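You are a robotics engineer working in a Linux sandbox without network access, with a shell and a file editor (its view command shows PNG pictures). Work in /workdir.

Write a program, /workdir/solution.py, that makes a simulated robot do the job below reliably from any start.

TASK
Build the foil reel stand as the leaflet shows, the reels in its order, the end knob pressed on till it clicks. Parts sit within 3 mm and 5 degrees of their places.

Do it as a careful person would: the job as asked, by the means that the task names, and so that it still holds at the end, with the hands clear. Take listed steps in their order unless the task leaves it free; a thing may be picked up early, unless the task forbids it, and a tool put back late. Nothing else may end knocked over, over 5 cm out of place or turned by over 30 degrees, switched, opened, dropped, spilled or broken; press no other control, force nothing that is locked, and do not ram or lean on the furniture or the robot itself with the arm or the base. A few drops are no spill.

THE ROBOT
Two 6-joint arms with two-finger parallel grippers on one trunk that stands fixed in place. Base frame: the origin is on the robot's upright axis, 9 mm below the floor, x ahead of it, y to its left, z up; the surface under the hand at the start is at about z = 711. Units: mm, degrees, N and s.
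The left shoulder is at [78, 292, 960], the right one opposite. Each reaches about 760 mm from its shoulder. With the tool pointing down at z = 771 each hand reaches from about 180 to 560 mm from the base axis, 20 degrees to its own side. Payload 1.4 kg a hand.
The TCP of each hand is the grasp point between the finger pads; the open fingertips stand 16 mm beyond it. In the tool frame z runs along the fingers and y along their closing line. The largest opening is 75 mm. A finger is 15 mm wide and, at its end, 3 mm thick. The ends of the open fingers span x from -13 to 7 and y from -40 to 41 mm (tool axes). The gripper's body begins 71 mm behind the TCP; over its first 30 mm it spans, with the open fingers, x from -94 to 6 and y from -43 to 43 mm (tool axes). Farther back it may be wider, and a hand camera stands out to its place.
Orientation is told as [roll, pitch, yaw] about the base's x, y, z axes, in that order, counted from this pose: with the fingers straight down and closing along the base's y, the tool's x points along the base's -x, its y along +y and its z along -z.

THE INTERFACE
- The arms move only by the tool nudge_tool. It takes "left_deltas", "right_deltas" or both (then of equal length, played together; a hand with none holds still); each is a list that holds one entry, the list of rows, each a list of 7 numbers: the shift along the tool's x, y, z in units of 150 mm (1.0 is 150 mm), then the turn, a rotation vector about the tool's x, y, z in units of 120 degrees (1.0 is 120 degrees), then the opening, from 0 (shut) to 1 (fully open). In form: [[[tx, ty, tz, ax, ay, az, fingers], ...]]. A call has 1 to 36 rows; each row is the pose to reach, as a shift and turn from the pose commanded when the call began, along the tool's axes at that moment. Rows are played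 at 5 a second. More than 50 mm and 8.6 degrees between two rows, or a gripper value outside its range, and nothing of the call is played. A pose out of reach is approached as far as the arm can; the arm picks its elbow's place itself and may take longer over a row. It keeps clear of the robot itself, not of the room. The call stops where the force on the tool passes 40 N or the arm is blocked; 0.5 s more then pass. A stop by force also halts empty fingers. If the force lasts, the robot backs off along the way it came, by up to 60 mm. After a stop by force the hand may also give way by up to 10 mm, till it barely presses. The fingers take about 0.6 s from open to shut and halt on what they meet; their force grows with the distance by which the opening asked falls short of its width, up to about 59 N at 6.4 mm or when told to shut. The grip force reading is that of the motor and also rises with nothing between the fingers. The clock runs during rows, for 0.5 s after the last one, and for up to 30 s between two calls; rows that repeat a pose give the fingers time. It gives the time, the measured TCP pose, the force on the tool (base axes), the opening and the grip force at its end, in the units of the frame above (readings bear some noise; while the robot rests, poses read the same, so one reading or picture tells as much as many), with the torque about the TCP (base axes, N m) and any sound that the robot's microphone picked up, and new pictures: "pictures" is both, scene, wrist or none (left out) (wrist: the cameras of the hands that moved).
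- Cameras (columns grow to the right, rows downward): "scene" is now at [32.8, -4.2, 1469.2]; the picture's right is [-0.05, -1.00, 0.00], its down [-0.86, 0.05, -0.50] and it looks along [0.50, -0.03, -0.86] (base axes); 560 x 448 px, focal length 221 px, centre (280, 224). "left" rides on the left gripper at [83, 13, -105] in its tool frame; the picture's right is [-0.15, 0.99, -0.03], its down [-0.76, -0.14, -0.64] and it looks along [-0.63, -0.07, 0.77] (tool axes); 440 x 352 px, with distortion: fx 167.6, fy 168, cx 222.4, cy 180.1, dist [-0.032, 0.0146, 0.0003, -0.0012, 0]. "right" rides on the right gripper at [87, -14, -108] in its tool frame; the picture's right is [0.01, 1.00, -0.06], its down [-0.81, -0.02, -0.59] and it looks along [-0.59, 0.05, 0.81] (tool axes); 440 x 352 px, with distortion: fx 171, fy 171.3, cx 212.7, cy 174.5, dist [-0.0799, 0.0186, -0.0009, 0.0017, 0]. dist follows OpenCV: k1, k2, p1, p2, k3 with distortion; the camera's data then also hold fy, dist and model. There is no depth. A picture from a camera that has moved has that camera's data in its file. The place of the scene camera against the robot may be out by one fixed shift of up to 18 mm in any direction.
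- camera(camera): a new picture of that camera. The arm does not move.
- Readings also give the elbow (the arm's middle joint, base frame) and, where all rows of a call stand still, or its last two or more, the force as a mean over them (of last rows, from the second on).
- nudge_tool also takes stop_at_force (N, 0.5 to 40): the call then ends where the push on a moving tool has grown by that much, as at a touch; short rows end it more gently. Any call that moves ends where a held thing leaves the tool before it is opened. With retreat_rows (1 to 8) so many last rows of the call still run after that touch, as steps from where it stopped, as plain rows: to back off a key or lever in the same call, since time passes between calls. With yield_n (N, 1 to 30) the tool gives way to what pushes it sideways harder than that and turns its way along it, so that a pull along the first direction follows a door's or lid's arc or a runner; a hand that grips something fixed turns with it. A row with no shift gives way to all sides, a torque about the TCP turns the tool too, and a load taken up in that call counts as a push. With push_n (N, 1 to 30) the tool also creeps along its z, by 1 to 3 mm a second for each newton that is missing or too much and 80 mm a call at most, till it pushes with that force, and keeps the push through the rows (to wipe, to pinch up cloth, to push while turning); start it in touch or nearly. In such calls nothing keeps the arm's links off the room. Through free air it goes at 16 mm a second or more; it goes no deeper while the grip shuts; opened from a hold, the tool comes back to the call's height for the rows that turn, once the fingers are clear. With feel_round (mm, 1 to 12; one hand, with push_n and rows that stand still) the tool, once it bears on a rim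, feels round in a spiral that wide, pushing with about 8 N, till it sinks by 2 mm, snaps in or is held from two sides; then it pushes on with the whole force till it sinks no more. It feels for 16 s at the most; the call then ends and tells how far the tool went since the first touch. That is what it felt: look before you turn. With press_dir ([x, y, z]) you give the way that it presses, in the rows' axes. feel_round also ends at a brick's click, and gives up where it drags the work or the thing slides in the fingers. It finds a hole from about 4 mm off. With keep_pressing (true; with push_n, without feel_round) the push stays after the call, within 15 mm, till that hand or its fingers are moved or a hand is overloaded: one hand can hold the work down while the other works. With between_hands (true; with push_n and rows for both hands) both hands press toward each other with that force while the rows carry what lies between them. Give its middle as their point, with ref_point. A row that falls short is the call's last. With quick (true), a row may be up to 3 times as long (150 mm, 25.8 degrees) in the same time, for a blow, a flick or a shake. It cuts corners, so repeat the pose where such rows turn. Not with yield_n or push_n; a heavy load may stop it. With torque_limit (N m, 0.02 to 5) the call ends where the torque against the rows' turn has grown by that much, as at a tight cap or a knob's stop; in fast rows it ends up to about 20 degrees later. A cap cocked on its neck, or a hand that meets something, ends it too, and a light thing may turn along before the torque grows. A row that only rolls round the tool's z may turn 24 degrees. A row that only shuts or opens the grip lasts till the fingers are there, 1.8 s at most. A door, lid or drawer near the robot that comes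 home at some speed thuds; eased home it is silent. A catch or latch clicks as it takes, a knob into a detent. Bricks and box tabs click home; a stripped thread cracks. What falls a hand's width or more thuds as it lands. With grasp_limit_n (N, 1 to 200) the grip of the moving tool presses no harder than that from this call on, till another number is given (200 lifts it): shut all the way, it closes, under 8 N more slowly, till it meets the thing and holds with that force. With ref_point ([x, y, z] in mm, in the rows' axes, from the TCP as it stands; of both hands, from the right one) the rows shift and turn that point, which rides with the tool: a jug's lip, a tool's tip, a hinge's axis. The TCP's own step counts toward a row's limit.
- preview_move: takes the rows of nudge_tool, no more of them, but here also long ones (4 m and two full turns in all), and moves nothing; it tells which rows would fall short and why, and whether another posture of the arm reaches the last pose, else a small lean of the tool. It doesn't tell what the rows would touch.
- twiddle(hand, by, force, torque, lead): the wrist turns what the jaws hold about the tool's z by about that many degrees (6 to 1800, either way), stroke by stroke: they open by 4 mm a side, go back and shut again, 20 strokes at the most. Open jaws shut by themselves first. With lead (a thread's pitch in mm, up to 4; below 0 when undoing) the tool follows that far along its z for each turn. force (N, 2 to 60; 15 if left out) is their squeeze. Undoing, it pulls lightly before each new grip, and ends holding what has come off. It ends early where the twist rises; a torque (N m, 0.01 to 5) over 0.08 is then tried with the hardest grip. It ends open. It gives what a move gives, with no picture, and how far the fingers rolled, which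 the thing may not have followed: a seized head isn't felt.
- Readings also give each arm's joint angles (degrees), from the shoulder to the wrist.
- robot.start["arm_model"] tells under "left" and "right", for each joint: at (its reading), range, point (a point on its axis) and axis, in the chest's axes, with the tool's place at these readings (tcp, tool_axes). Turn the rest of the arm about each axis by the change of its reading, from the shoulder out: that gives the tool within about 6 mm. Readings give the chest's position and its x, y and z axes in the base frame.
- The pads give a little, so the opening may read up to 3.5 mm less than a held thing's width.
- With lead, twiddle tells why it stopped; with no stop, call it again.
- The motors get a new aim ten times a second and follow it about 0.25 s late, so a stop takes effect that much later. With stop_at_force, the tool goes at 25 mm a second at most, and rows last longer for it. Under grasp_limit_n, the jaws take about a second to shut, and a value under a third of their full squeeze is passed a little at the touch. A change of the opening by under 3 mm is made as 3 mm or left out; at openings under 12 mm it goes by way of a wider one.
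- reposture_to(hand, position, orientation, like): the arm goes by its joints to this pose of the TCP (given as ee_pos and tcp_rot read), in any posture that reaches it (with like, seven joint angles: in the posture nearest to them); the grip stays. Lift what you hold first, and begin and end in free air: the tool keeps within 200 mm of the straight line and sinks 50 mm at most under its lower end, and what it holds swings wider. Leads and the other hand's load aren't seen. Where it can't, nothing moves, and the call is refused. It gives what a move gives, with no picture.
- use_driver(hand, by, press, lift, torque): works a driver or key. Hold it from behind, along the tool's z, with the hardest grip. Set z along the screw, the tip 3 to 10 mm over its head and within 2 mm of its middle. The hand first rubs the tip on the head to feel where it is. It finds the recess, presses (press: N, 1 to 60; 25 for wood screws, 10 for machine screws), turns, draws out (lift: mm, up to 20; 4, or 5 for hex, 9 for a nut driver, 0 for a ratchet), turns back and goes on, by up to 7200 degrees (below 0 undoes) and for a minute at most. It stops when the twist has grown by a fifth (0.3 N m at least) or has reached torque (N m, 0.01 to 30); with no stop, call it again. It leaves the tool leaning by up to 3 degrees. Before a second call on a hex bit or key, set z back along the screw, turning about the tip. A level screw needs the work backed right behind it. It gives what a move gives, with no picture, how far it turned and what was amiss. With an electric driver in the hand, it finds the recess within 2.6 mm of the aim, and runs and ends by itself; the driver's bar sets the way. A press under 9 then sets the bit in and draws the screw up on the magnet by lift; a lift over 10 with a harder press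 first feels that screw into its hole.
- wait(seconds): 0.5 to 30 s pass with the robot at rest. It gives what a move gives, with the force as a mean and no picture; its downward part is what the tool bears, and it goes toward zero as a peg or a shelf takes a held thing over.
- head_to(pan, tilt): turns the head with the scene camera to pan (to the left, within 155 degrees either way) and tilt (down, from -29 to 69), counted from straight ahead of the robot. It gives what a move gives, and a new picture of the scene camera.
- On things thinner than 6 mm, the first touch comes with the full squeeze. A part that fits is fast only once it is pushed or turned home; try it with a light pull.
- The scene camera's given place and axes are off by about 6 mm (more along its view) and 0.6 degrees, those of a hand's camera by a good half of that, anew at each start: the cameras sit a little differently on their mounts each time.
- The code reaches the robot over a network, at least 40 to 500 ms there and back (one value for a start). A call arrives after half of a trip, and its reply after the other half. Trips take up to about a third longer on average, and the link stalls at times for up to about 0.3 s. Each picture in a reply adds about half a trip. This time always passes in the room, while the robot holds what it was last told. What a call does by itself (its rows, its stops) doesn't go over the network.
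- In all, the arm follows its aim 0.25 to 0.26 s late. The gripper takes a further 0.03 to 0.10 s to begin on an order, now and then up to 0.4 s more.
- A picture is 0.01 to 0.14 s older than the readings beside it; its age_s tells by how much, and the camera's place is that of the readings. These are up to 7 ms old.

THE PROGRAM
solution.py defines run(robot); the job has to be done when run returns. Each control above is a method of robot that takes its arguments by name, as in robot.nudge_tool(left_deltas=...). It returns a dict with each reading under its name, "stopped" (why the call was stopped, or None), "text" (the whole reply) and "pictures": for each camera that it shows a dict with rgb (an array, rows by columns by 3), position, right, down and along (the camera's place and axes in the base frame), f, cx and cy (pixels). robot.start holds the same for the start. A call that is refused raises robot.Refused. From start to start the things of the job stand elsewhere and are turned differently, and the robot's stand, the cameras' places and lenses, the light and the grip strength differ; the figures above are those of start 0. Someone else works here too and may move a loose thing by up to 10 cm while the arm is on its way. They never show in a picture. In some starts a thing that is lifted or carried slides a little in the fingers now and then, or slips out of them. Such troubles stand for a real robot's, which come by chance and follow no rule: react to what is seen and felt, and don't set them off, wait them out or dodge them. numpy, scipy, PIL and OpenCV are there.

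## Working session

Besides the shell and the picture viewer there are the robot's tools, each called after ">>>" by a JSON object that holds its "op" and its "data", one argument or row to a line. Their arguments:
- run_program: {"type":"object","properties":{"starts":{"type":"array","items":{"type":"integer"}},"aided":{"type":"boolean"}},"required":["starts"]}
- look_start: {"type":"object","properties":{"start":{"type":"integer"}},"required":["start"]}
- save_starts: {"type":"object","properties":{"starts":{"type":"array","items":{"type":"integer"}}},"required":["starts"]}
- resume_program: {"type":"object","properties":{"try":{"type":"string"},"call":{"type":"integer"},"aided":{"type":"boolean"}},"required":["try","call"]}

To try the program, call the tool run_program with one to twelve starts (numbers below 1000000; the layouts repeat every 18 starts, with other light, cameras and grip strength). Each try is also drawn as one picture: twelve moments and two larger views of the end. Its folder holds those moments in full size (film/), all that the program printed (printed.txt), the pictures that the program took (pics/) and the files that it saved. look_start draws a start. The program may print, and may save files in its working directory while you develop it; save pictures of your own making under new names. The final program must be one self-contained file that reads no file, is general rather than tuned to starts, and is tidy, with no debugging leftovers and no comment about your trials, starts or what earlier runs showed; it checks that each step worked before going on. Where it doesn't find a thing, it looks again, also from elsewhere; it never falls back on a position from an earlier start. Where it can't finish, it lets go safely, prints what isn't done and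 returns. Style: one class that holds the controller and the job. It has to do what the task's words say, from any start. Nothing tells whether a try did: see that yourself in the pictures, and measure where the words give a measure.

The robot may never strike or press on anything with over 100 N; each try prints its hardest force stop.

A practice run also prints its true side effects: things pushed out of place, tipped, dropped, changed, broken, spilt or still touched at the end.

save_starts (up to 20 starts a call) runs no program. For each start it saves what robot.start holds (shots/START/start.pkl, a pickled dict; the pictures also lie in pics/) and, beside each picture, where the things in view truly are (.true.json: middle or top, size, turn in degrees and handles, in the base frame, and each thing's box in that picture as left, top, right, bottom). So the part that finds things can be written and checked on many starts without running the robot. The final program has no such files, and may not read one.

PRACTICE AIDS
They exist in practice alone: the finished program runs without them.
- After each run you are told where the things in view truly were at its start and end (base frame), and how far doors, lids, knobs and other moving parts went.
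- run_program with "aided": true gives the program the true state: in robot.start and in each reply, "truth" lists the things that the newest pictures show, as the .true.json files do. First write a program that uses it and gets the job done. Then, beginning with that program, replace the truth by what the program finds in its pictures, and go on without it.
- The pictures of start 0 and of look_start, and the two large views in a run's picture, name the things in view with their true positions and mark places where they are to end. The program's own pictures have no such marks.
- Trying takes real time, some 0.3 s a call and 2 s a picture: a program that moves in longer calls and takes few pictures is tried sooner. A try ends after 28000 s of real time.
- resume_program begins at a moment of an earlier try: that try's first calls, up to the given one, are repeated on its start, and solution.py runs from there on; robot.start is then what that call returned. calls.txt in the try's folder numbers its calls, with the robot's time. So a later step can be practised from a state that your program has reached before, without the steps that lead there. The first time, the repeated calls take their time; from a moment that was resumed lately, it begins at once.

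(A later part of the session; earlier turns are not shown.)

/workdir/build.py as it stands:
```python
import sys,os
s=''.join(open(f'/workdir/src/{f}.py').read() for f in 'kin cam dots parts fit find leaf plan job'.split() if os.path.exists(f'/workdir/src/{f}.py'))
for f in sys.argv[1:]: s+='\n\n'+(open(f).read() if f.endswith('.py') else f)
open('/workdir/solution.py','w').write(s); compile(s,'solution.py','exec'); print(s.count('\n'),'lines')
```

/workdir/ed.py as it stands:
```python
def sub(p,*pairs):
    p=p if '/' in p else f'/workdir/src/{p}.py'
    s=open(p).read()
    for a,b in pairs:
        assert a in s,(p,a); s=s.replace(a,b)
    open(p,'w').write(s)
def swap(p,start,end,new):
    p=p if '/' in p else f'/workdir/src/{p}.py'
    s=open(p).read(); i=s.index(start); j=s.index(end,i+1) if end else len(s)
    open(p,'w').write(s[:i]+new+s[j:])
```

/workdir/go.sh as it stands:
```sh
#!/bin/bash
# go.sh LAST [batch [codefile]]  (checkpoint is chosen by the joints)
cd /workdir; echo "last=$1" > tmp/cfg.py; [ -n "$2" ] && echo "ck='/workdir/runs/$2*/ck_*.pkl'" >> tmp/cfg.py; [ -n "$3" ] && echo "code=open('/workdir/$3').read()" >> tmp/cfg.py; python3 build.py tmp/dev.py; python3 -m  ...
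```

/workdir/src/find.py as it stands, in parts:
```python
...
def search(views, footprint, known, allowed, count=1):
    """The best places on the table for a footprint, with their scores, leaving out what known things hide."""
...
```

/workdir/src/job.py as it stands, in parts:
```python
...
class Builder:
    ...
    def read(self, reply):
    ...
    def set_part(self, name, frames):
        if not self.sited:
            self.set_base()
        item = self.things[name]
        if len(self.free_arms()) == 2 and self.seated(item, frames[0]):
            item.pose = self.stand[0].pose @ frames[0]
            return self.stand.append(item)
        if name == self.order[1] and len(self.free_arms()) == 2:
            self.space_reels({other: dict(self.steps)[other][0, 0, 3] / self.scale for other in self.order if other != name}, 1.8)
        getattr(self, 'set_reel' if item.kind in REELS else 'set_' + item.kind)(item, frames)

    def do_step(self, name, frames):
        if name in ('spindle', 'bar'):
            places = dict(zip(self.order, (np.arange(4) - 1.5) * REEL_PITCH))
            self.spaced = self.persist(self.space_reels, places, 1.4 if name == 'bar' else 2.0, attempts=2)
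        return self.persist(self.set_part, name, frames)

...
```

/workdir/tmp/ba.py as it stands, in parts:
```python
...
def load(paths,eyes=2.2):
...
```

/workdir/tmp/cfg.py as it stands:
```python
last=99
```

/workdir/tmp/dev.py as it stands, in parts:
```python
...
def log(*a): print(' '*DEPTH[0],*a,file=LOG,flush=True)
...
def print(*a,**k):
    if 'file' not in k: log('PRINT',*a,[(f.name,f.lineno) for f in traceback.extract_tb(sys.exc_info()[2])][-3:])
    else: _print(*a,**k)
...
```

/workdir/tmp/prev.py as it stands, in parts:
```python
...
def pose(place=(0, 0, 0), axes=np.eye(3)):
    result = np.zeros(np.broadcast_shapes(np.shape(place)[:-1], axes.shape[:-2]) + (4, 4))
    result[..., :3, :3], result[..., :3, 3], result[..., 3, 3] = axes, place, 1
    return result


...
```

>>> {"op": "run_program", "data": {
  "starts": [134,135,136,137,138,139,140,141,142,143,144,148],
  "aided": true
}}

```text
start 134: the program ran to its end; ended at 975 s after 429 calls; force stops 0; side effects: none; picture: runs/052_start134/film.png
truly, at the start (base frame, mm): reel stand base middle [554.0, -326.0, 721.0], turned -83.0 degrees; stand cheek middle [570.0, 117.0, 765.0], turned -94.0 degrees; stand cheek middle [565.0, 50.0, 765.0], turned -94.0 degrees; copper foil reel middle [410.0, 43.0, 740.0], turned 2.0 degrees; silver foil reel middle [418.0, 167.0, 740.0], turned -10.0 degrees; red foil reel middle [405.0, -18.0, 740.0], turned 2.0 degrees; dark foil reel middle [414.0, 105.0, 740.0], turned 2.0 degrees; steel spindle middle [352.0, -351.0, 727.0], turned 177.0 degrees; top bar middle [435.0, -247.0, 715.0], turned 80.0 degrees; blue end knob middle [366.0, -148.0, 723.0], turned -94.0 degrees
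truly, at the end (base frame, mm): reel stand base middle [527.0, -99.0, 721.0], turned -78.0 degrees; stand cheek middle [513.0, -29.0, 765.0], turned -79.0 degrees; stand cheek middle [540.0, -168.0, 765.0], turned -79.0 degrees; copper foil reel middle [517.0, -53.0, 758.0], turned 12.0 degrees; silver foil reel middle [523.0, -82.0, 758.0], turned -168.0 degrees; red foil reel middle [529.0, -112.0, 758.0], turned 11.0 degrees; dark foil reel middle [535.0, -142.0, 758.0], turned -168.0 degrees; steel spindle middle [527.0, -103.0, 760.0], turned -169.0 degrees; top bar middle [526.0, -99.0, 810.0], turned 102.0 degrees; blue end knob middle [508.0, -8.0, 760.0], turned 17.0 degrees

start 135: the program ran to its end; ended at 800 s after 372 calls; force stops 0; side effects: none; picture: runs/052_start135/film.png
truly, at the start (base frame, mm): reel stand base middle [523.0, 20.0, 726.0], turned -75.0 degrees; stand cheek middle [494.0, 269.0, 771.0], turned -85.0 degrees; stand cheek middle [501.0, 199.0, 771.0], turned -85.0 degrees; copper foil reel middle [348.0, 169.0, 745.0], turned 75.0 degrees; silver foil reel middle [336.0, 292.0, 745.0], turned 104.0 degrees; red foil reel middle [354.0, 107.0, 745.0], turned 73.0 degrees; dark foil reel middle [342.0, 230.0, 745.0], turned 73.0 degrees; steel spindle middle [356.0, -230.0, 732.0], turned -174.0 degrees; top bar middle [581.0, -261.0, 720.0], turned -65.0 degrees; blue end knob middle [337.0, -27.0, 728.0], turned 175.0 degrees
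truly, at the end (base frame, mm): reel stand base middle [485.0, 14.0, 726.0], turned -101.0 degrees; stand cheek middle [499.0, 85.0, 771.0], turned -101.0 degrees; stand cheek middle [471.0, -57.0, 771.0], turned -101.0 degrees; copper foil reel middle [493.0, 60.0, 764.0], turned -11.0 degrees; silver foil reel middle [487.0, 29.0, 764.0], turned 169.0 degrees; red foil reel middle [482.0, -2.0, 764.0], turned 169.0 degrees; dark foil reel middle [476.0, -32.0, 764.0], turned 169.0 degrees; steel spindle middle [484.0, 9.0, 766.0], turned -11.0 degrees; top bar middle [485.0, 13.0, 817.0], turned 79.0 degrees; blue end knob middle [502.0, 106.0, 766.0], turned 169.0 degrees

start 136: the program ran to its end; ended at 947 s after 445 calls; force stops 0; side effects: none; picture: runs/052_start136/film.png
truly, at the start (base frame, mm): reel stand base middle [610.0, -89.0, 716.0], turned 98.0 degrees; stand cheek middle [584.0, 259.0, 758.0], turned -85.0 degrees; stand cheek middle [589.0, 195.0, 758.0], turned -85.0 degrees; copper foil reel middle [437.0, 163.0, 734.0], turned 165.0 degrees; silver foil reel middle [426.0, 287.0, 734.0], turned 164.0 degrees; red foil reel middle [442.0, 101.0, 734.0], turned 79.0 degrees; dark foil reel middle [431.0, 225.0, 734.0], turned 165.0 degrees; steel spindle middle [441.0, -235.0, 721.0], turned 4.0 degrees; top bar middle [508.0, -253.0, 710.0], turned 98.0 degrees; blue end knob middle [423.0, -33.0, 718.0], turned -85.0 degrees
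truly, at the end (base frame, mm): reel stand base middle [556.0, 61.0, 716.0], turned -87.0 degrees; stand cheek middle [553.0, 129.0, 758.0], turned -87.0 degrees; stand cheek middle [559.0, -6.0, 758.0], turned -87.0 degrees; copper foil reel middle [554.0, 106.0, 752.0], turned 3.0 degrees; silver foil reel middle [555.0, 75.0, 752.0], turned 2.0 degrees; red foil reel middle [556.0, 46.0, 752.0], turned 3.0 degrees; dark foil reel middle [558.0, 17.0, 752.0], turned 2.0 degrees; steel spindle middle [556.0, 57.0, 753.0], turned -177.0 degrees; top bar middle [557.0, 63.0, 801.0], turned 92.0 degrees; blue end knob middle [552.0, 150.0, 753.0], turned -177.0 degrees

start 137: the program ran to its end; ended at 962 s after 417 calls; force stops 0; side effects: none; picture: runs/052_start137/film.png
truly, at the start (base frame, mm): reel stand base middle [478.0, 157.0, 719.0], turned -85.0 degrees; stand cheek middle [433.0, 365.0, 764.0], turned -76.0 degrees; stand cheek middle [450.0, 297.0, 764.0], turned -76.0 degrees; red foil reel middle [318.0, 185.0, 738.0], turned 174.0 degrees; silver foil reel middle [274.0, 366.0, 738.0], turned 108.0 degrees; copper foil reel middle [303.0, 245.0, 738.0], turned 174.0 degrees; dark foil reel middle [288.0, 305.0, 738.0], turned -92.0 degrees; steel spindle middle [368.0, -149.0, 725.0], turned 13.0 degrees; top bar middle [523.0, -82.0, 713.0], turned -39.0 degrees; blue end knob middle [320.0, 50.0, 721.0], turned 104.0 degrees; leaflet middle [711.0, 248.0, 846.0], turned -74.0 degrees
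truly, at the end (base frame, mm): reel stand base middle [478.0, 159.0, 719.0], turned -85.0 degrees; stand cheek middle [470.0, 232.0, 764.0], turned -85.0 degrees; stand cheek middle [484.0, 87.0, 764.0], turned -86.0 degrees; red foil reel middle [474.0, 206.0, 757.0], turned 5.0 degrees; silver foil reel middle [476.0, 174.0, 757.0], turned 5.0 degrees; copper foil reel middle [479.0, 144.0, 757.0], turned 5.0 degrees; dark foil reel middle [481.0, 114.0, 757.0], turned -175.0 degrees; steel spindle middle [478.0, 153.0, 759.0], turned -175.0 degrees; top bar middle [477.0, 161.0, 811.0], turned -85.0 degrees

start 138: the program ran to its end; ended at 925 s after 392 calls; force stops 0; side effects: none; picture: runs/052_start138/film.png
truly, at the start (base frame, mm): reel stand base middle [468.0, -243.0, 721.0], turned -16.0 degrees; stand cheek middle [552.0, 30.0, 766.0], turned -100.0 degrees; stand cheek middle [540.0, -39.0, 766.0], turned -100.0 degrees; red foil reel middle [374.0, -90.0, 741.0], turned 81.0 degrees; silver foil reel middle [405.0, 93.0, 741.0], turned -11.0 degrees; copper foil reel middle [385.0, -29.0, 741.0], turned 81.0 degrees; dark foil reel middle [395.0, 32.0, 741.0], turned 81.0 degrees; steel spindle middle [289.0, -417.0, 727.0], turned -10.0 degrees; top bar middle [409.0, -510.0, 715.0], turned -162.0 degrees; blue end knob middle [323.0, -215.0, 724.0], turned 80.0 degrees; leaflet middle [709.0, -374.0, 848.0], turned -101.0 degrees
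truly, at the end (base frame, mm): reel stand base middle [424.0, -283.0, 721.0], turned -101.0 degrees; stand cheek middle [437.0, -211.0, 766.0], turned -101.0 degrees; stand cheek middle [410.0, -353.0, 766.0], turned -101.0 degrees; red foil reel middle [432.0, -236.0, 760.0], turned -11.0 degrees; silver foil reel middle [427.0, -267.0, 760.0], turned -11.0 degrees; copper foil reel middle [421.0, -299.0, 760.0], turned -11.0 degrees; dark foil reel middle [415.0, -328.0, 760.0], turned 169.0 degrees; steel spindle middle [423.0, -287.0, 761.0], turned -11.0 degrees; top bar middle [423.0, -283.0, 813.0], turned -101.0 degrees; blue end knob middle [441.0, -189.0, 761.0], turned 169.0 degrees

start 139: the program ran to its end; ended at 911 s after 438 calls; force stops 0; side effects: none; picture: runs/052_start139/film.png
truly, at the start (base frame, mm): reel stand base middle [571.0, -132.0, 726.0], turned -11.0 degrees; stand cheek middle [576.0, 202.0, 770.0], turned -87.0 degrees; stand cheek middle [580.0, 133.0, 770.0], turned -87.0 degrees; red foil reel middle [429.0, 47.0, 745.0], turned 102.0 degrees; silver foil reel middle [420.0, 233.0, 745.0], turned 90.0 degrees; copper foil reel middle [426.0, 109.0, 745.0], turned 102.0 degrees; dark foil reel middle [423.0, 171.0, 745.0], turned 102.0 degrees; steel spindle middle [415.0, -290.0, 732.0], turned -4.0 degrees; top bar middle [345.0, -189.0, 720.0], turned 85.0 degrees; blue end knob middle [405.0, -86.0, 728.0], turned 93.0 degrees
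truly, at the end (base frame, mm): reel stand base middle [527.0, -28.0, 726.0], turned -98.0 degrees; stand cheek middle [537.0, 43.0, 770.0], turned -98.0 degrees; stand cheek middle [517.0, -98.0, 770.0], turned -98.0 degrees; red foil reel middle [533.0, 18.0, 764.0], turned -8.0 degrees; silver foil reel middle [529.0, -14.0, 764.0], turned -8.0 degrees; copper foil reel middle [524.0, -44.0, 764.0], turned -8.0 degrees; dark foil reel middle [520.0, -74.0, 764.0], turned 171.0 degrees; steel spindle middle [526.0, -32.0, 765.0], turned -10.0 degrees; top bar middle [527.0, -28.0, 816.0], turned 82.0 degrees; blue end knob middle [540.0, 65.0, 765.0], turned 172.0 degrees

start 140: the program ran to its end; ended at 1067 s after 528 calls; force stops 0; side effects: none; picture: runs/052_start140/film.png
truly, at the start (base frame, mm): reel stand base middle [477.0, -119.0, 713.0], turned -151.0 degrees; stand cheek middle [492.0, 185.0, 757.0], turned -90.0 degrees; stand cheek middle [492.0, 117.0, 757.0], turned -90.0 degrees; red foil reel middle [338.0, 37.0, 732.0], turned -107.0 degrees; silver foil reel middle [337.0, 223.0, 732.0], turned 123.0 degrees; copper foil reel middle [338.0, 99.0, 732.0], turned -107.0 degrees; dark foil reel middle [337.0, 161.0, 732.0], turned -108.0 degrees; steel spindle middle [310.0, -299.0, 719.0], turned -1.0 degrees; top bar middle [472.0, -325.0, 707.0], turned 168.0 degrees; blue end knob middle [309.0, -95.0, 716.0], turned 90.0 degrees
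truly, at the end (base frame, mm): reel stand base middle [450.0, -66.0, 713.0], turned -97.0 degrees; stand cheek middle [459.0, 5.0, 757.0], turned -97.0 degrees; stand cheek middle [443.0, -137.0, 757.0], turned -97.0 degrees; red foil reel middle [456.0, -20.0, 751.0], turned -7.0 degrees; silver foil reel middle [452.0, -52.0, 751.0], turned -7.0 degrees; copper foil reel middle [449.0, -82.0, 751.0], turned -7.0 degrees; dark foil reel middle [445.0, -112.0, 751.0], turned 174.0 degrees; steel spindle middle [450.0, -72.0, 753.0], turned -165.0 degrees; top bar middle [450.0, -65.0, 803.0], turned -96.0 degrees; blue end knob middle [462.0, 25.0, 753.0], turned 173.0 degrees

start 141: the program ran to its end; ended at 778 s after 366 calls; force stops 0; side effects: none; picture: runs/052_start141/film.png
truly, at the start (base frame, mm): reel stand base middle [508.0, -110.0, 719.0], turned 56.0 degrees; stand cheek middle [572.0, 170.0, 762.0], turned -104.0 degrees; stand cheek middle [557.0, 105.0, 762.0], turned -104.0 degrees; copper foil reel middle [402.0, 124.0, 738.0], turned -106.0 degrees; silver foil reel middle [431.0, 245.0, 738.0], turned -106.0 degrees; red foil reel middle [387.0, 64.0, 738.0], turned -106.0 degrees; dark foil reel middle [417.0, 185.0, 738.0], turned -106.0 degrees; steel spindle middle [278.0, -255.0, 725.0], turned -15.0 degrees; top bar middle [360.0, -344.0, 714.0], turned -93.0 degrees; blue end knob middle [327.0, -57.0, 721.0], turned -104.0 degrees; leaflet middle [750.0, -144.0, 828.0], turned -91.0 degrees
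truly, at the end (base frame, mm): reel stand base middle [478.0, -32.0, 719.0], turned -110.0 degrees; stand cheek middle [501.0, 35.0, 762.0], turned -109.0 degrees; stand cheek middle [454.0, -97.0, 762.0], turned -110.0 degrees; copper foil reel middle [493.0, 12.0, 756.0], turned -20.0 degrees; silver foil reel middle [482.0, -18.0, 756.0], turned -20.0 degrees; red foil reel middle [472.0, -46.0, 756.0], turned 160.0 degrees; dark foil reel middle [462.0, -74.0, 756.0], turned 160.0 degrees; steel spindle middle [475.0, -36.0, 758.0], turned -21.0 degrees; top bar middle [477.0, -32.0, 807.0], turned 70.0 degrees; blue end knob middle [508.0, 54.0, 758.0], turned 160.0 degrees

start 142: the program ran to its end; ended at 868 s after 401 calls; force stops 0; side effects: none; picture: runs/052_start142/film.png
truly, at the start (base frame, mm): reel stand base middle [484.0, -262.0, 720.0], turned 160.0 degrees; stand cheek middle [558.0, 112.0, 764.0], turned -99.0 degrees; stand cheek middle [547.0, 43.0, 764.0], turned -99.0 degrees; copper foil reel middle [391.0, 51.0, 739.0], turned -109.0 degrees; silver foil reel middle [410.0, 174.0, 739.0], turned 143.0 degrees; red foil reel middle [382.0, -10.0, 739.0], turned -109.0 degrees; dark foil reel middle [401.0, 112.0, 739.0], turned -109.0 degrees; steel spindle middle [301.0, -338.0, 726.0], turned -9.0 degrees; top bar middle [265.0, -217.0, 714.0], turned 80.0 degrees; blue end knob middle [332.0, -136.0, 722.0], turned 81.0 degrees
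truly, at the end (base frame, mm): reel stand base middle [475.0, -117.0, 720.0], turned -99.0 degrees; stand cheek middle [486.0, -45.0, 764.0], turned -99.0 degrees; stand cheek middle [463.0, -188.0, 764.0], turned -99.0 degrees; copper foil reel middle [482.0, -70.0, 758.0], turned -10.0 degrees; silver foil reel middle [477.0, -102.0, 758.0], turned -9.0 degrees; red foil reel middle [472.0, -131.0, 758.0], turned -10.0 degrees; dark foil reel middle [467.0, -163.0, 758.0], turned 170.0 degrees; steel spindle middle [473.0, -122.0, 760.0], turned -10.0 degrees; top bar middle [474.0, -117.0, 811.0], turned 81.0 degrees; blue end knob middle [490.0, -24.0, 760.0], turned 170.0 degrees

start 143: the program ran to its end; ended at 818 s after 353 calls; force stops 0; side effects: none; picture: runs/052_start143/film.png
truly, at the start (base frame, mm): reel stand base middle [499.0, -58.0, 707.0], turned -80.0 degrees; stand cheek middle [466.0, 203.0, 750.0], turned -90.0 degrees; stand cheek middle [468.0, 136.0, 750.0], turned -92.0 degrees; copper foil reel middle [312.0, 118.0, 726.0], turned -114.0 degrees; silver foil reel middle [311.0, 242.0, 726.0], turned 85.0 degrees; red foil reel middle [312.0, 56.0, 726.0], turned -114.0 degrees; dark foil reel middle [311.0, 180.0, 726.0], turned -118.0 degrees; steel spindle middle [285.0, -280.0, 713.0], turned -1.0 degrees; top bar middle [417.0, -330.0, 701.0], turned -16.0 degrees; blue end knob middle [283.0, -77.0, 709.0], turned -90.0 degrees; leaflet middle [692.0, -127.0, 834.0], turned -92.0 degrees
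truly, at the end (base frame, mm): reel stand base middle [429.0, -29.0, 707.0], turned -88.0 degrees; stand cheek middle [428.0, 41.0, 750.0], turned -88.0 degrees; stand cheek middle [431.0, -99.0, 750.0], turned -88.0 degrees; copper foil reel middle [428.0, 14.0, 744.0], turned 1.0 degrees; silver foil reel middle [429.0, -15.0, 744.0], turned 1.0 degrees; red foil reel middle [429.0, -44.0, 744.0], turned 1.0 degrees; dark foil reel middle [431.0, -74.0, 744.0], turned -179.0 degrees; steel spindle middle [429.0, -34.0, 745.0], turned -12.0 degrees; top bar middle [429.0, -30.0, 795.0], turned 91.0 degrees; blue end knob middle [427.0, 62.0, 745.0], turned 2.0 degrees

start 144: the program ran to its end; ended at 742 s after 360 calls; force stops 0; side effects: none; picture: runs/052_start144/film.png
truly, at the start (base frame, mm): reel stand base middle [538.0, -98.0, 726.0], turned -148.0 degrees; stand cheek middle [590.0, 173.0, 770.0], turned -101.0 degrees; stand cheek middle [577.0, 105.0, 770.0], turned -101.0 degrees; copper foil reel middle [421.0, 119.0, 745.0], turned -68.0 degrees; silver foil reel middle [446.0, 241.0, 745.0], turned 78.0 degrees; red foil reel middle [409.0, 58.0, 745.0], turned -70.0 degrees; dark foil reel middle [434.0, 180.0, 745.0], turned -70.0 degrees; steel spindle middle [314.0, -265.0, 731.0], turned 171.0 degrees; top bar middle [514.0, -317.0, 720.0], turned -2.0 degrees; blue end knob middle [354.0, -65.0, 728.0], turned 79.0 degrees
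truly, at the end (base frame, mm): reel stand base middle [488.0, -40.0, 726.0], turned -110.0 degrees; stand cheek middle [512.0, 29.0, 770.0], turned -110.0 degrees; stand cheek middle [463.0, -107.0, 770.0], turned -110.0 degrees; copper foil reel middle [504.0, 5.0, 764.0], turned -20.0 degrees; silver foil reel middle [493.0, -26.0, 764.0], turned -20.0 degrees; red foil reel middle [482.0, -54.0, 764.0], turned -20.0 degrees; dark foil reel middle [471.0, -84.0, 764.0], turned -20.0 degrees; steel spindle middle [486.0, -44.0, 765.0], turned -22.0 degrees; top bar middle [488.0, -40.0, 816.0], turned 70.0 degrees; blue end knob middle [520.0, 49.0, 765.0], turned 160.0 degrees

start 148: the program ran to its end; ended at 790 s after 387 calls; force stops 0; side effects: none; picture: runs/052_start148/film.png
truly, at the start (base frame, mm): reel stand base middle [445.0, -272.0, 722.0], turned 103.0 degrees; stand cheek middle [513.0, 100.0, 767.0], turned -101.0 degrees; stand cheek middle [500.0, 31.0, 767.0], turned -101.0 degrees; copper foil reel middle [344.0, 45.0, 741.0], turned 71.0 degrees; silver foil reel middle [368.0, 167.0, 741.0], turned -104.0 degrees; red foil reel middle [333.0, -16.0, 741.0], turned 102.0 degrees; dark foil reel middle [356.0, 106.0, 741.0], turned 71.0 degrees; steel spindle middle [239.0, -340.0, 728.0], turned -11.0 degrees; top bar middle [285.0, -296.0, 716.0], turned -99.0 degrees; blue end knob middle [278.0, -140.0, 724.0], turned 159.0 degrees; leaflet middle [711.0, -241.0, 841.0], turned -109.0 degrees
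truly, at the end (base frame, mm): reel stand base middle [427.0, -120.0, 722.0], turned -100.0 degrees; stand cheek middle [439.0, -48.0, 767.0], turned -100.0 degrees; stand cheek middle [415.0, -190.0, 767.0], turned -100.0 degrees; copper foil reel middle [434.0, -74.0, 760.0], turned -10.0 degrees; silver foil reel middle [429.0, -105.0, 760.0], turned 170.0 degrees; red foil reel middle [424.0, -134.0, 760.0], turned -10.0 degrees; dark foil reel middle [419.0, -166.0, 760.0], turned 170.0 degrees; steel spindle middle [425.0, -124.0, 762.0], turned -10.0 degrees; top bar middle [426.0, -120.0, 813.0], turned -99.0 degrees; blue end knob middle [442.0, -26.0, 762.0], turned -9.0 degrees
```

```bash
cd /workdir && ./sm 052 "" 10; ./py end.py 052; cat end.py; ./gg 052
```

```text
runs/052_start134: ba27 ch38 ch64 co84 da106 re125 si152 sp181 kn312 ba358 
runs/052_start135: ba26 ch41 ch59 co74 da91 re110 si134 sp155 kn245 ba289 
runs/052_start136: ba26 ch56 ch78 co96 da115 re133 si149 sp189 kn298 ba341 
runs/052_start137: ba26 ch26 ch50 re68 da83 co101 si116 sp137 kn227 ba269 
runs/052_start138: ba26 ch38 ch56 re75 da94 co108 si127 sp200 kn284 ba325 
runs/052_start139: ba26 ch58 ch77 re97 da112 co135 si159 sp182 kn310 ba354 
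 28 fit base 0.04/314 0.13/329 None
 28 fit base 0.04/314 0.13/329 None
 PRINT Trouble: the base is not where it was [(lift, 1643), (pinch, 1614), (refit_stand, 1574)]
 32 found base [569.4 -204.7 14.6] tilt 0 [([580.0, -196.0, 726.0], 0)]
runs/052_start140: ba26 ch41 ch63 re80 da97 co124 si148 sp173 kn294 ba334 
 53 SLID cheek [-1.4 -1.6 -10.4 0.3 2.8 0 ]
 245 SLID spindle [-0.2 0.1 3.5 -2.6 0.5 -0.2]
runs/052_start141: ba26 ch51 ch73 co92 da108 re125 si144 sp167 kn259 ba294 
 118 SLID dark [0.7 0 -3.7 0.7 -0.3 0 ]
 355 SLID bar [-0.1 -0.1 -3.4 1.4 -0.7 -0.1]
runs/052_start142: ba26 ch51 ch69 co85 da103 re122 si143 sp163 kn238 ba282 
 PRINT Trouble: the fingers missed the base [(shift, 1925), (lift, 1643), (pinch, 1622)]
 36 fit base 0.07/289 0.07/285 None
 36 fit base 0.07/289 0.07/285 None
 PRINT Trouble: the base is not where it was [(lift, 1643), (pinch, 1614), (refit_stand, 1574)]
 40 found base [490.5 -175.3 14.8] tilt 0 [([487.0, -173.0, 720.0], 0)]
runs/052_start143: ba28 ch40 ch63 co80 da96 re114 si136 sp160 kn233 ba273 
runs/052_start144: ba27 ch40 ch57 co76 da98 re116 si141 sp163 kn239 ba283 
 48 SLID cheek [1.6 -1.2 -2.9 -0.3 -1.3 0.3]
 108 SLID dark [0.8 0.6 -3.8 2.5 -0.9 0.6]
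runs/052_start148: ba28 ch40 ch64 co81 da99 re118 si139 sp164 kn267 ba309 
 36 SLID base [0.1 1 -4.5 1.3 0.1 0.1]
 50 SLID cheek [-3.9 -0.7 -6 0.4 2.3 0.1]
34 csrd -0.9 -2.1 -2.3 -2.5 [ 0.  0. 99.] -0.9 -0.2 BAD
35 csrd 0.6 0.7 0.5 -0.4 0.7 0.6 1.0 OK
36 csrd -0.9 0.7 0.3 -0.1 -0.1 -1.2 -2.0 OK
37 rscd 0.3 0.7 -0.8 -2.4 1.5 [ 0.  0. 99.] -2.1 BAD
38 rscd -0.2 -0.5 0.5 -1.6 [ 0.  0. 99.] -1.0 0.2 BAD
39 rscd 0.3 1.4 0.7 -0.2 -0.3 -0.9 0.0 OK
40 rscd 0.3 1.4 0.4 -0.4 1.6 1.2 -1.0 OK
41 csrd -0.9 0.6 0.0 -0.6 0.5 -0.4 0.3 OK
42 csrd -0.0 0.7 -1.5 -0.8 0.8 0.4 0.2 OK
43 csrd 2.6 1.2 -0.2 -0.6 0.7 -0.1 1.0 OK
44 csrd -0.7 0.8 -0.5 0.1 0.0 -0.8 0.0 OK
48 csrd 1.0 0.7 -1.5 -0.8 -0.2 -0.6 0.2 OK
from lib import *
import re
for d in sorted(glob.glob('runs/'+sys.argv[1]+'*')):
    if not os.path.exists(d+'/truth.pkl'): continue
    TR=pickle.load(open(d+'/truth.pkl','rb'))
    if not TR: continue
    L=TR[max(TR)]; B=[t for t in L if 'base' in t['name']][0]; s=max(B['size'])/210 if 'size' in B else 1
    ck=pickle.load(open(max(glob.glob(d+'/ck_*.pkl'),key=os.path.getmtime),'rb'))
    if 'order' not in ck: print(d[-2:],'no order'); continue
    s=ck['scale']; C=[np.array(t['centre']) for t in L if 'cheek' in t['name']]; R=ck['things']['base'].pose[:3,:3]; x=unit((C[0]-C[-1])*[1,1,0]); x=x*np.sign(x@R[:,0]); R=np.c_[x,np.cross(Z,x),Z]
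    W={**{n+' foil reel':(32*k-48,54) for k,n in enumerate(ck['order'])},'steel spindle':(4.5,55.5),'blue end knob':(-95.6,55.5),'top bar':(0,107)}; P={t['name']:(np.array(t['centre'])-B['centre'])@R+Z*15*s for t in L}
    E=[P[n]-s*np.array([x,0,z]) if n in P else Z*99 for n,(x,z) in W.items()]
    print(d[-2:],''.join(n[0] for n in ck['order']),*['%.1f'%e[0] if norm(e[1:])<2.6 else str(e.round(0)) for e in E],'OK' if norm(E,axis=1).max()<3.0 else 'BAD')
34: -0.4 1.8 0.9 | -2.9 1.7 5.1 2.9; 0 -1.5 -2.5 -1.5; -0.2 -1.5 1 -0.8 | -0.2 -1.7 -2.9 -4.4 0.9 -0.7 -1.5 0.5 -1 0.8 
35: -0.2 0.8 0.4 | -2.2 -0.2 4.5 2.5; -0.2 0 -1.3 0.2 | -0.5 -2.2 -3.8 -5 0.6 0.3 0 0 -0.8 0.6 
36: -0.4 -2.1 0.2; -0.4 0.5 0.6 | -2.3 0.2 4.2 2.8; -0.2 0.5 -0.5 0 | -2.5 -4.2 -5.6 -6.8 -0.1 -1.1 0.2 0.5 0.2 0.1 
37: 1.3 -1.5 0.7 | -1.2 2.5 3.2 3.5; -0.5 -1 -1.8 -0.5 | -2.7 -4.8 -6 -7.6 1.8 -2.7 -4.8 -6 -7.8 1.8 -2.7 -4.8 -6.3 -7.8 1.6 2.6 2 1 0 3.3 2.3 1.8 0.7 -0.5 2.6 1.8 1.5 0.5 -0.8 2.4 1.8 1 -0.3 -1.5 2.2 
38: 1.1 2.3 0.7; 0.8 -3.2 1.2; 0.6 2.3 0.9; 0.8 -2.7 0.9; 1.1 2.3 0.7 | -1.5 2.5 6.3 3.2; -1 -0.5 -1.3 -0.3 | -0.2 -1.7 -2.3 -4.6 0.4 0.5 -0.2 -1.8 -0.3 0.7 0.5 -0.2 -0.8 -0.5 0.7 
39: 0.1 1 0.2 | -1.9 2.5 4.9 2.2; 0.5 -0.7 -2.5 0.5; 0.5 -1 0.5 0.5 | -3.2 -4.7 -6.2 -7.4 0.1 1.3 1 -0.3 -0.5 0.2 
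40: -0.2 0.8 -0.3 | -2.2 -0.5 3.2 1.7; -0.5 0.3 0.7 2.2; -0.2 0.3 0.5 -1 | -3.2 -4.9 -6.4 -8.2 1.6 -2.9 -4.9 -6.7 -7.9 2.2 -2.9 -4.9 -6.7 -8.2 0.9 5.5 4.5 3.2 1.7 2.0 5.5 4.2 2.9 1.9 1.5 0 1 0.7 -0.8 1.9 
41: 0.3 -0.4 0.7 | -1.9 1 3.4 2.8; 1 1.2 -0.5 0.7 | -0.9 -2.2 -3.6 -4.6 0.6 -0.9 0.3 0 0 0.6 
42: 1.6 -0.5 0.4 | -1 0.5 3 3; -0.7 0.8 -0.5 -0.8 | -3.2 -4.8 -6 -8.1 0.8 0 5 4 2.2 0.9 0.8 0 -1 0.2 0.9 
43: 0.5 0.5 0.7 | -1.7 0.3 4.6 3.1; -1.2 0 0 -1 | -1.7 -3.4 -4.4 -5.8 0.5 1.5 0.7 0.5 -0.8 0.7 
44: 1.3 1.5 1.2 | -1.2 1 5 3.2; -0.5 0.3 -0.8 -1 | -2.7 -4.5 -5.7 -7.3 0.4 0 1.3 0 1 0.5 
48: 0.6 1.3 0.7 | -2.2 1.8 5 3; 0.8 -0.5 -1.5 -0.3 | -0.7 -2.2 -3.3 -4.8 0.3 2 0.8 -0.5 0.2 0.6 0.8 0.8 0 0.2 0.4 
```

```bash
cd /workdir && ls runs/052_start134 | grep -v '^v[0-9]\|^ck_'; cat > tmp/ga.py <<'E'
from lib import *
import re
A=[]
for d in sorted(glob.glob('runs/04[6-9]*')+glob.glob('runs/05*')):
    if not os.path.exists(d+'/truth.pkl') or d[5:8]<sys.argv[1]: continue
    TR=pickle.load(open(d+'/truth.pkl','rb')); L=open(d+'/log.txt').read()
    if not TR or not re.search(r'CK \d+ bar',L): continue
    ck=pickle.load(open(max(glob.glob(d+'/ck_*.pkl'),key=os.path.getmtime),'rb')); s=ck['scale']
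    for m in re.finditer(r'(\d+) gauge \[(.*)\]',L[re.search(r'CK \d+ bar',L).start():]):
        n=int(m[1]); g=np.array(m[2].split(),float); T=TR[n]
        C=[np.array(t['centre']) for t in T if 'cheek' in t['name']]; B=[t['centre'] for t in T if 'base' in t['name']]; P={t['name'].split()[0]:np.array(t['centre']) for t in T}
        if len(C)<2 or not B or any(k not in P for k in ck['order']) or np.abs(g).max()>3: continue
        x=ck['things']['base'].pose[:3,0]; o=np.mean(C+B,0); t=np.array([(P[k]-o)@x-s*(32*i-48) for i,k in enumerate(ck['order'])])
        A.append(g-t)
        if np.abs(g-t).max()>1.5: print(d,n,ck['order'][0],g,t.round(1))
A=np.array(A); print(len(A),A.mean(0).round(2).tolist(),A.std(0).round(2).tolist())
E
./py tmp/ga.py 046
```

```text
calls.txt
film
film.png
log.txt
pics
printed.txt
rec.pkl
solution.py
truth.pkl
runs/047_start101 367 red [ 1.   0.3 -0.5 -0.5] [1.5 0.8 2.  0.1]
runs/047_start111 304 red [ 2.   1.3  1.5 -1.5] [ 1.6  1.3 -0.  -1.3]
runs/048_start122 349 red [1.8 2.  0.5 0.9] [0.  2.9 0.8 0.7]
runs/048_start122 381 red [ 0.3  0.3 -0.8  0.7] [-1.   0.9  0.8  0.7]
runs/048_start123 365 copper [1.5 1.5 1.  0.4] [-0.2  1.8  0.7 -0.4]
runs/052_start138 375 red [ 0.5 -0.2 -0.8 -0.5] [ 0.5  0.2  1.1 -0.9]
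60 [0.09, -0.38, -0.1, 0.26] [0.75, 0.42, 0.75, 0.51]
```

```bash
cd /workdir && cat > tmp/ga2.py <<'E'
from lib import *
d=sys.argv[1]; TR=pickle.load(open(d+'/truth.pkl','rb')); ck=pickle.load(open(max(glob.glob(d+'/ck_*.pkl'),key=os.path.getmtime),'rb')); s=ck['scale']; x=ck['things']['base'].pose[:3,0]
print(s)
for n in sorted(TR)[-7:]:
    print(n,[(t['name'][:4],round(float(np.array(t['centre'])@x),1)) for t in TR[n]])
print([ (t['name'],t['size']) for t in TR[n]][:3])
E
./py tmp/ga2.py runs/052_start134; ./lg 134 22
```

```text
0.9624484476686087
372 [('reel', 206.4), ('stan', 135.0), ('stan', 276.6), ('copp', 159.3), ('silv', 188.9), ('red ', 217.3), ('dark', 250.1), ('stee', 210.3), ('top ', 331.8), ('blue', 113.4), ('leaf', 388.9)]
391 [('reel', 206.4), ('stan', 135.0), ('stan', 276.6), ('copp', 159.3), ('silv', 188.9), ('red ', 220.5), ('dark', 250.1), ('stee', 210.3), ('top ', 331.8), ('blue', 113.4), ('leaf', 388.9)]
408 [('reel', 206.4), ('stan', 135.0), ('stan', 276.6), ('copp', 159.3), ('silv', 188.9), ('red ', 220.5), ('dark', 250.1), ('stee', 210.3), ('top ', 331.8), ('blue', 113.4), ('leaf', 388.9)]
410 [('reel', 206.4), ('stan', 135.0), ('stan', 276.6), ('copp', 159.3), ('silv', 188.9), ('red ', 220.5), ('dark', 250.1), ('stee', 210.3), ('top ', 331.8), ('blue', 113.4), ('leaf', 388.9)]
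417 [('reel', 206.4), ('stan', 135.0), ('stan', 276.6), ('copp', 159.3), ('silv', 188.9), ('red ', 220.5), ('dark', 250.1), ('stee', 210.3), ('top ', 203.1), ('blue', 113.4), ('leaf', 388.9)]
427 [('reel', 206.4), ('stan', 135.0), ('stan', 276.6), ('copp', 159.3), ('silv', 188.9), ('red ', 219.5), ('dark', 250.1), ('stee', 210.3), ('top ', 206.1), ('blue', 113.4), ('leaf', 388.9)]
429 [('reel', 206.4), ('stan', 135.0), ('stan', 276.6), ('copp', 159.3), ('silv', 188.9), ('red ', 219.5), ('dark', 250.1), ('top ', 206.1), ('blue', 113.4)]
[('reel stand base', [203.0, 107.0, 29.0]), ('stand cheek', [16.0, 54.0, 108.0]), ('stand cheek', [16.0, 54.0, 108.0])]
runs/052_start134
 397 settle [1.9 -1.2 -0.5 0.2 0 -0.3] 5 ->1.4
 398 fingers right 0 53.6 14.7 [0 0.4 0 ]
 403 settle [0.4 -1.7 1.9 0 0 0 ] 5 ->1.0
 404 fingers right 68.6 68.8 0.2 [-0.2 0.2 0 ]
 408 fit base 0.90/297 0.92/294 [-1.4 -0.4 0.2 0.1 -0.1 0.1]
 408 fit spindle 0.96/45 [0.8 0.2 -0.1 0 0 0 ]
 408 offset spindle [0.8 0.2 -0.1 0 0 0 ]
 408 gauge [-0.7 -1.5 0.5 -1 ] 0.8
 408 offset bar [128.2 -118.9 -95.2 0 0.2 158.6]
 410 fit bar 0.97/142 [-0.3 -0.1 0.2 0 0 0.1]
 412 settle [1.2 -1 0.3 0.2 -0.3 -0.3] 1 ->1.1
 413 fingers right 0 24.5 33.3 [0 0.3 0.1]
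 417 fit bar 0.98/78 [-0.9 -0.1 -0.2 0 -0.4 0.5]
 417 fit base 0.90/130 0.93/132 [2.6 0.6 -0.2 0 0 0.2]
 421 settle [0.7 -1.4 -1.2 -0.3 0.1 -0.4] 3 ->0.7
 423 offset bar [-2.1 -0.6 0 0.1 0.2 0.1]
 424 fingers right 39.5 39.4 0.0 [-0.8 -0.2 -1.1]
 427 fit base 0.96/176 [-0.7 -0.1 -0.1 0 0.1 -0.1]
 427 fit bar 0.94/111 [-0.1 -0.2 0.5 0 0 0.3]
 427 offset bar [-0.1 -0.2 0.5 0 0 0.3]
 427 recover
 == CK 427 recover t 967.5
```

```bash
cd /workdir && cat > tmp/e93.py <<'E'
from ed import *
sub('job',("for other in self.order if other != name}, 1.8)","for other in self.order if other != name}, 2.4)"),
("1.4 if name == 'bar' else 2.0","1.2 if name == 'bar' else 2.0"))
E
PYTHONPATH=. python3 tmp/e93.py && ./go.sh 99
```

```text
2152 lines
```

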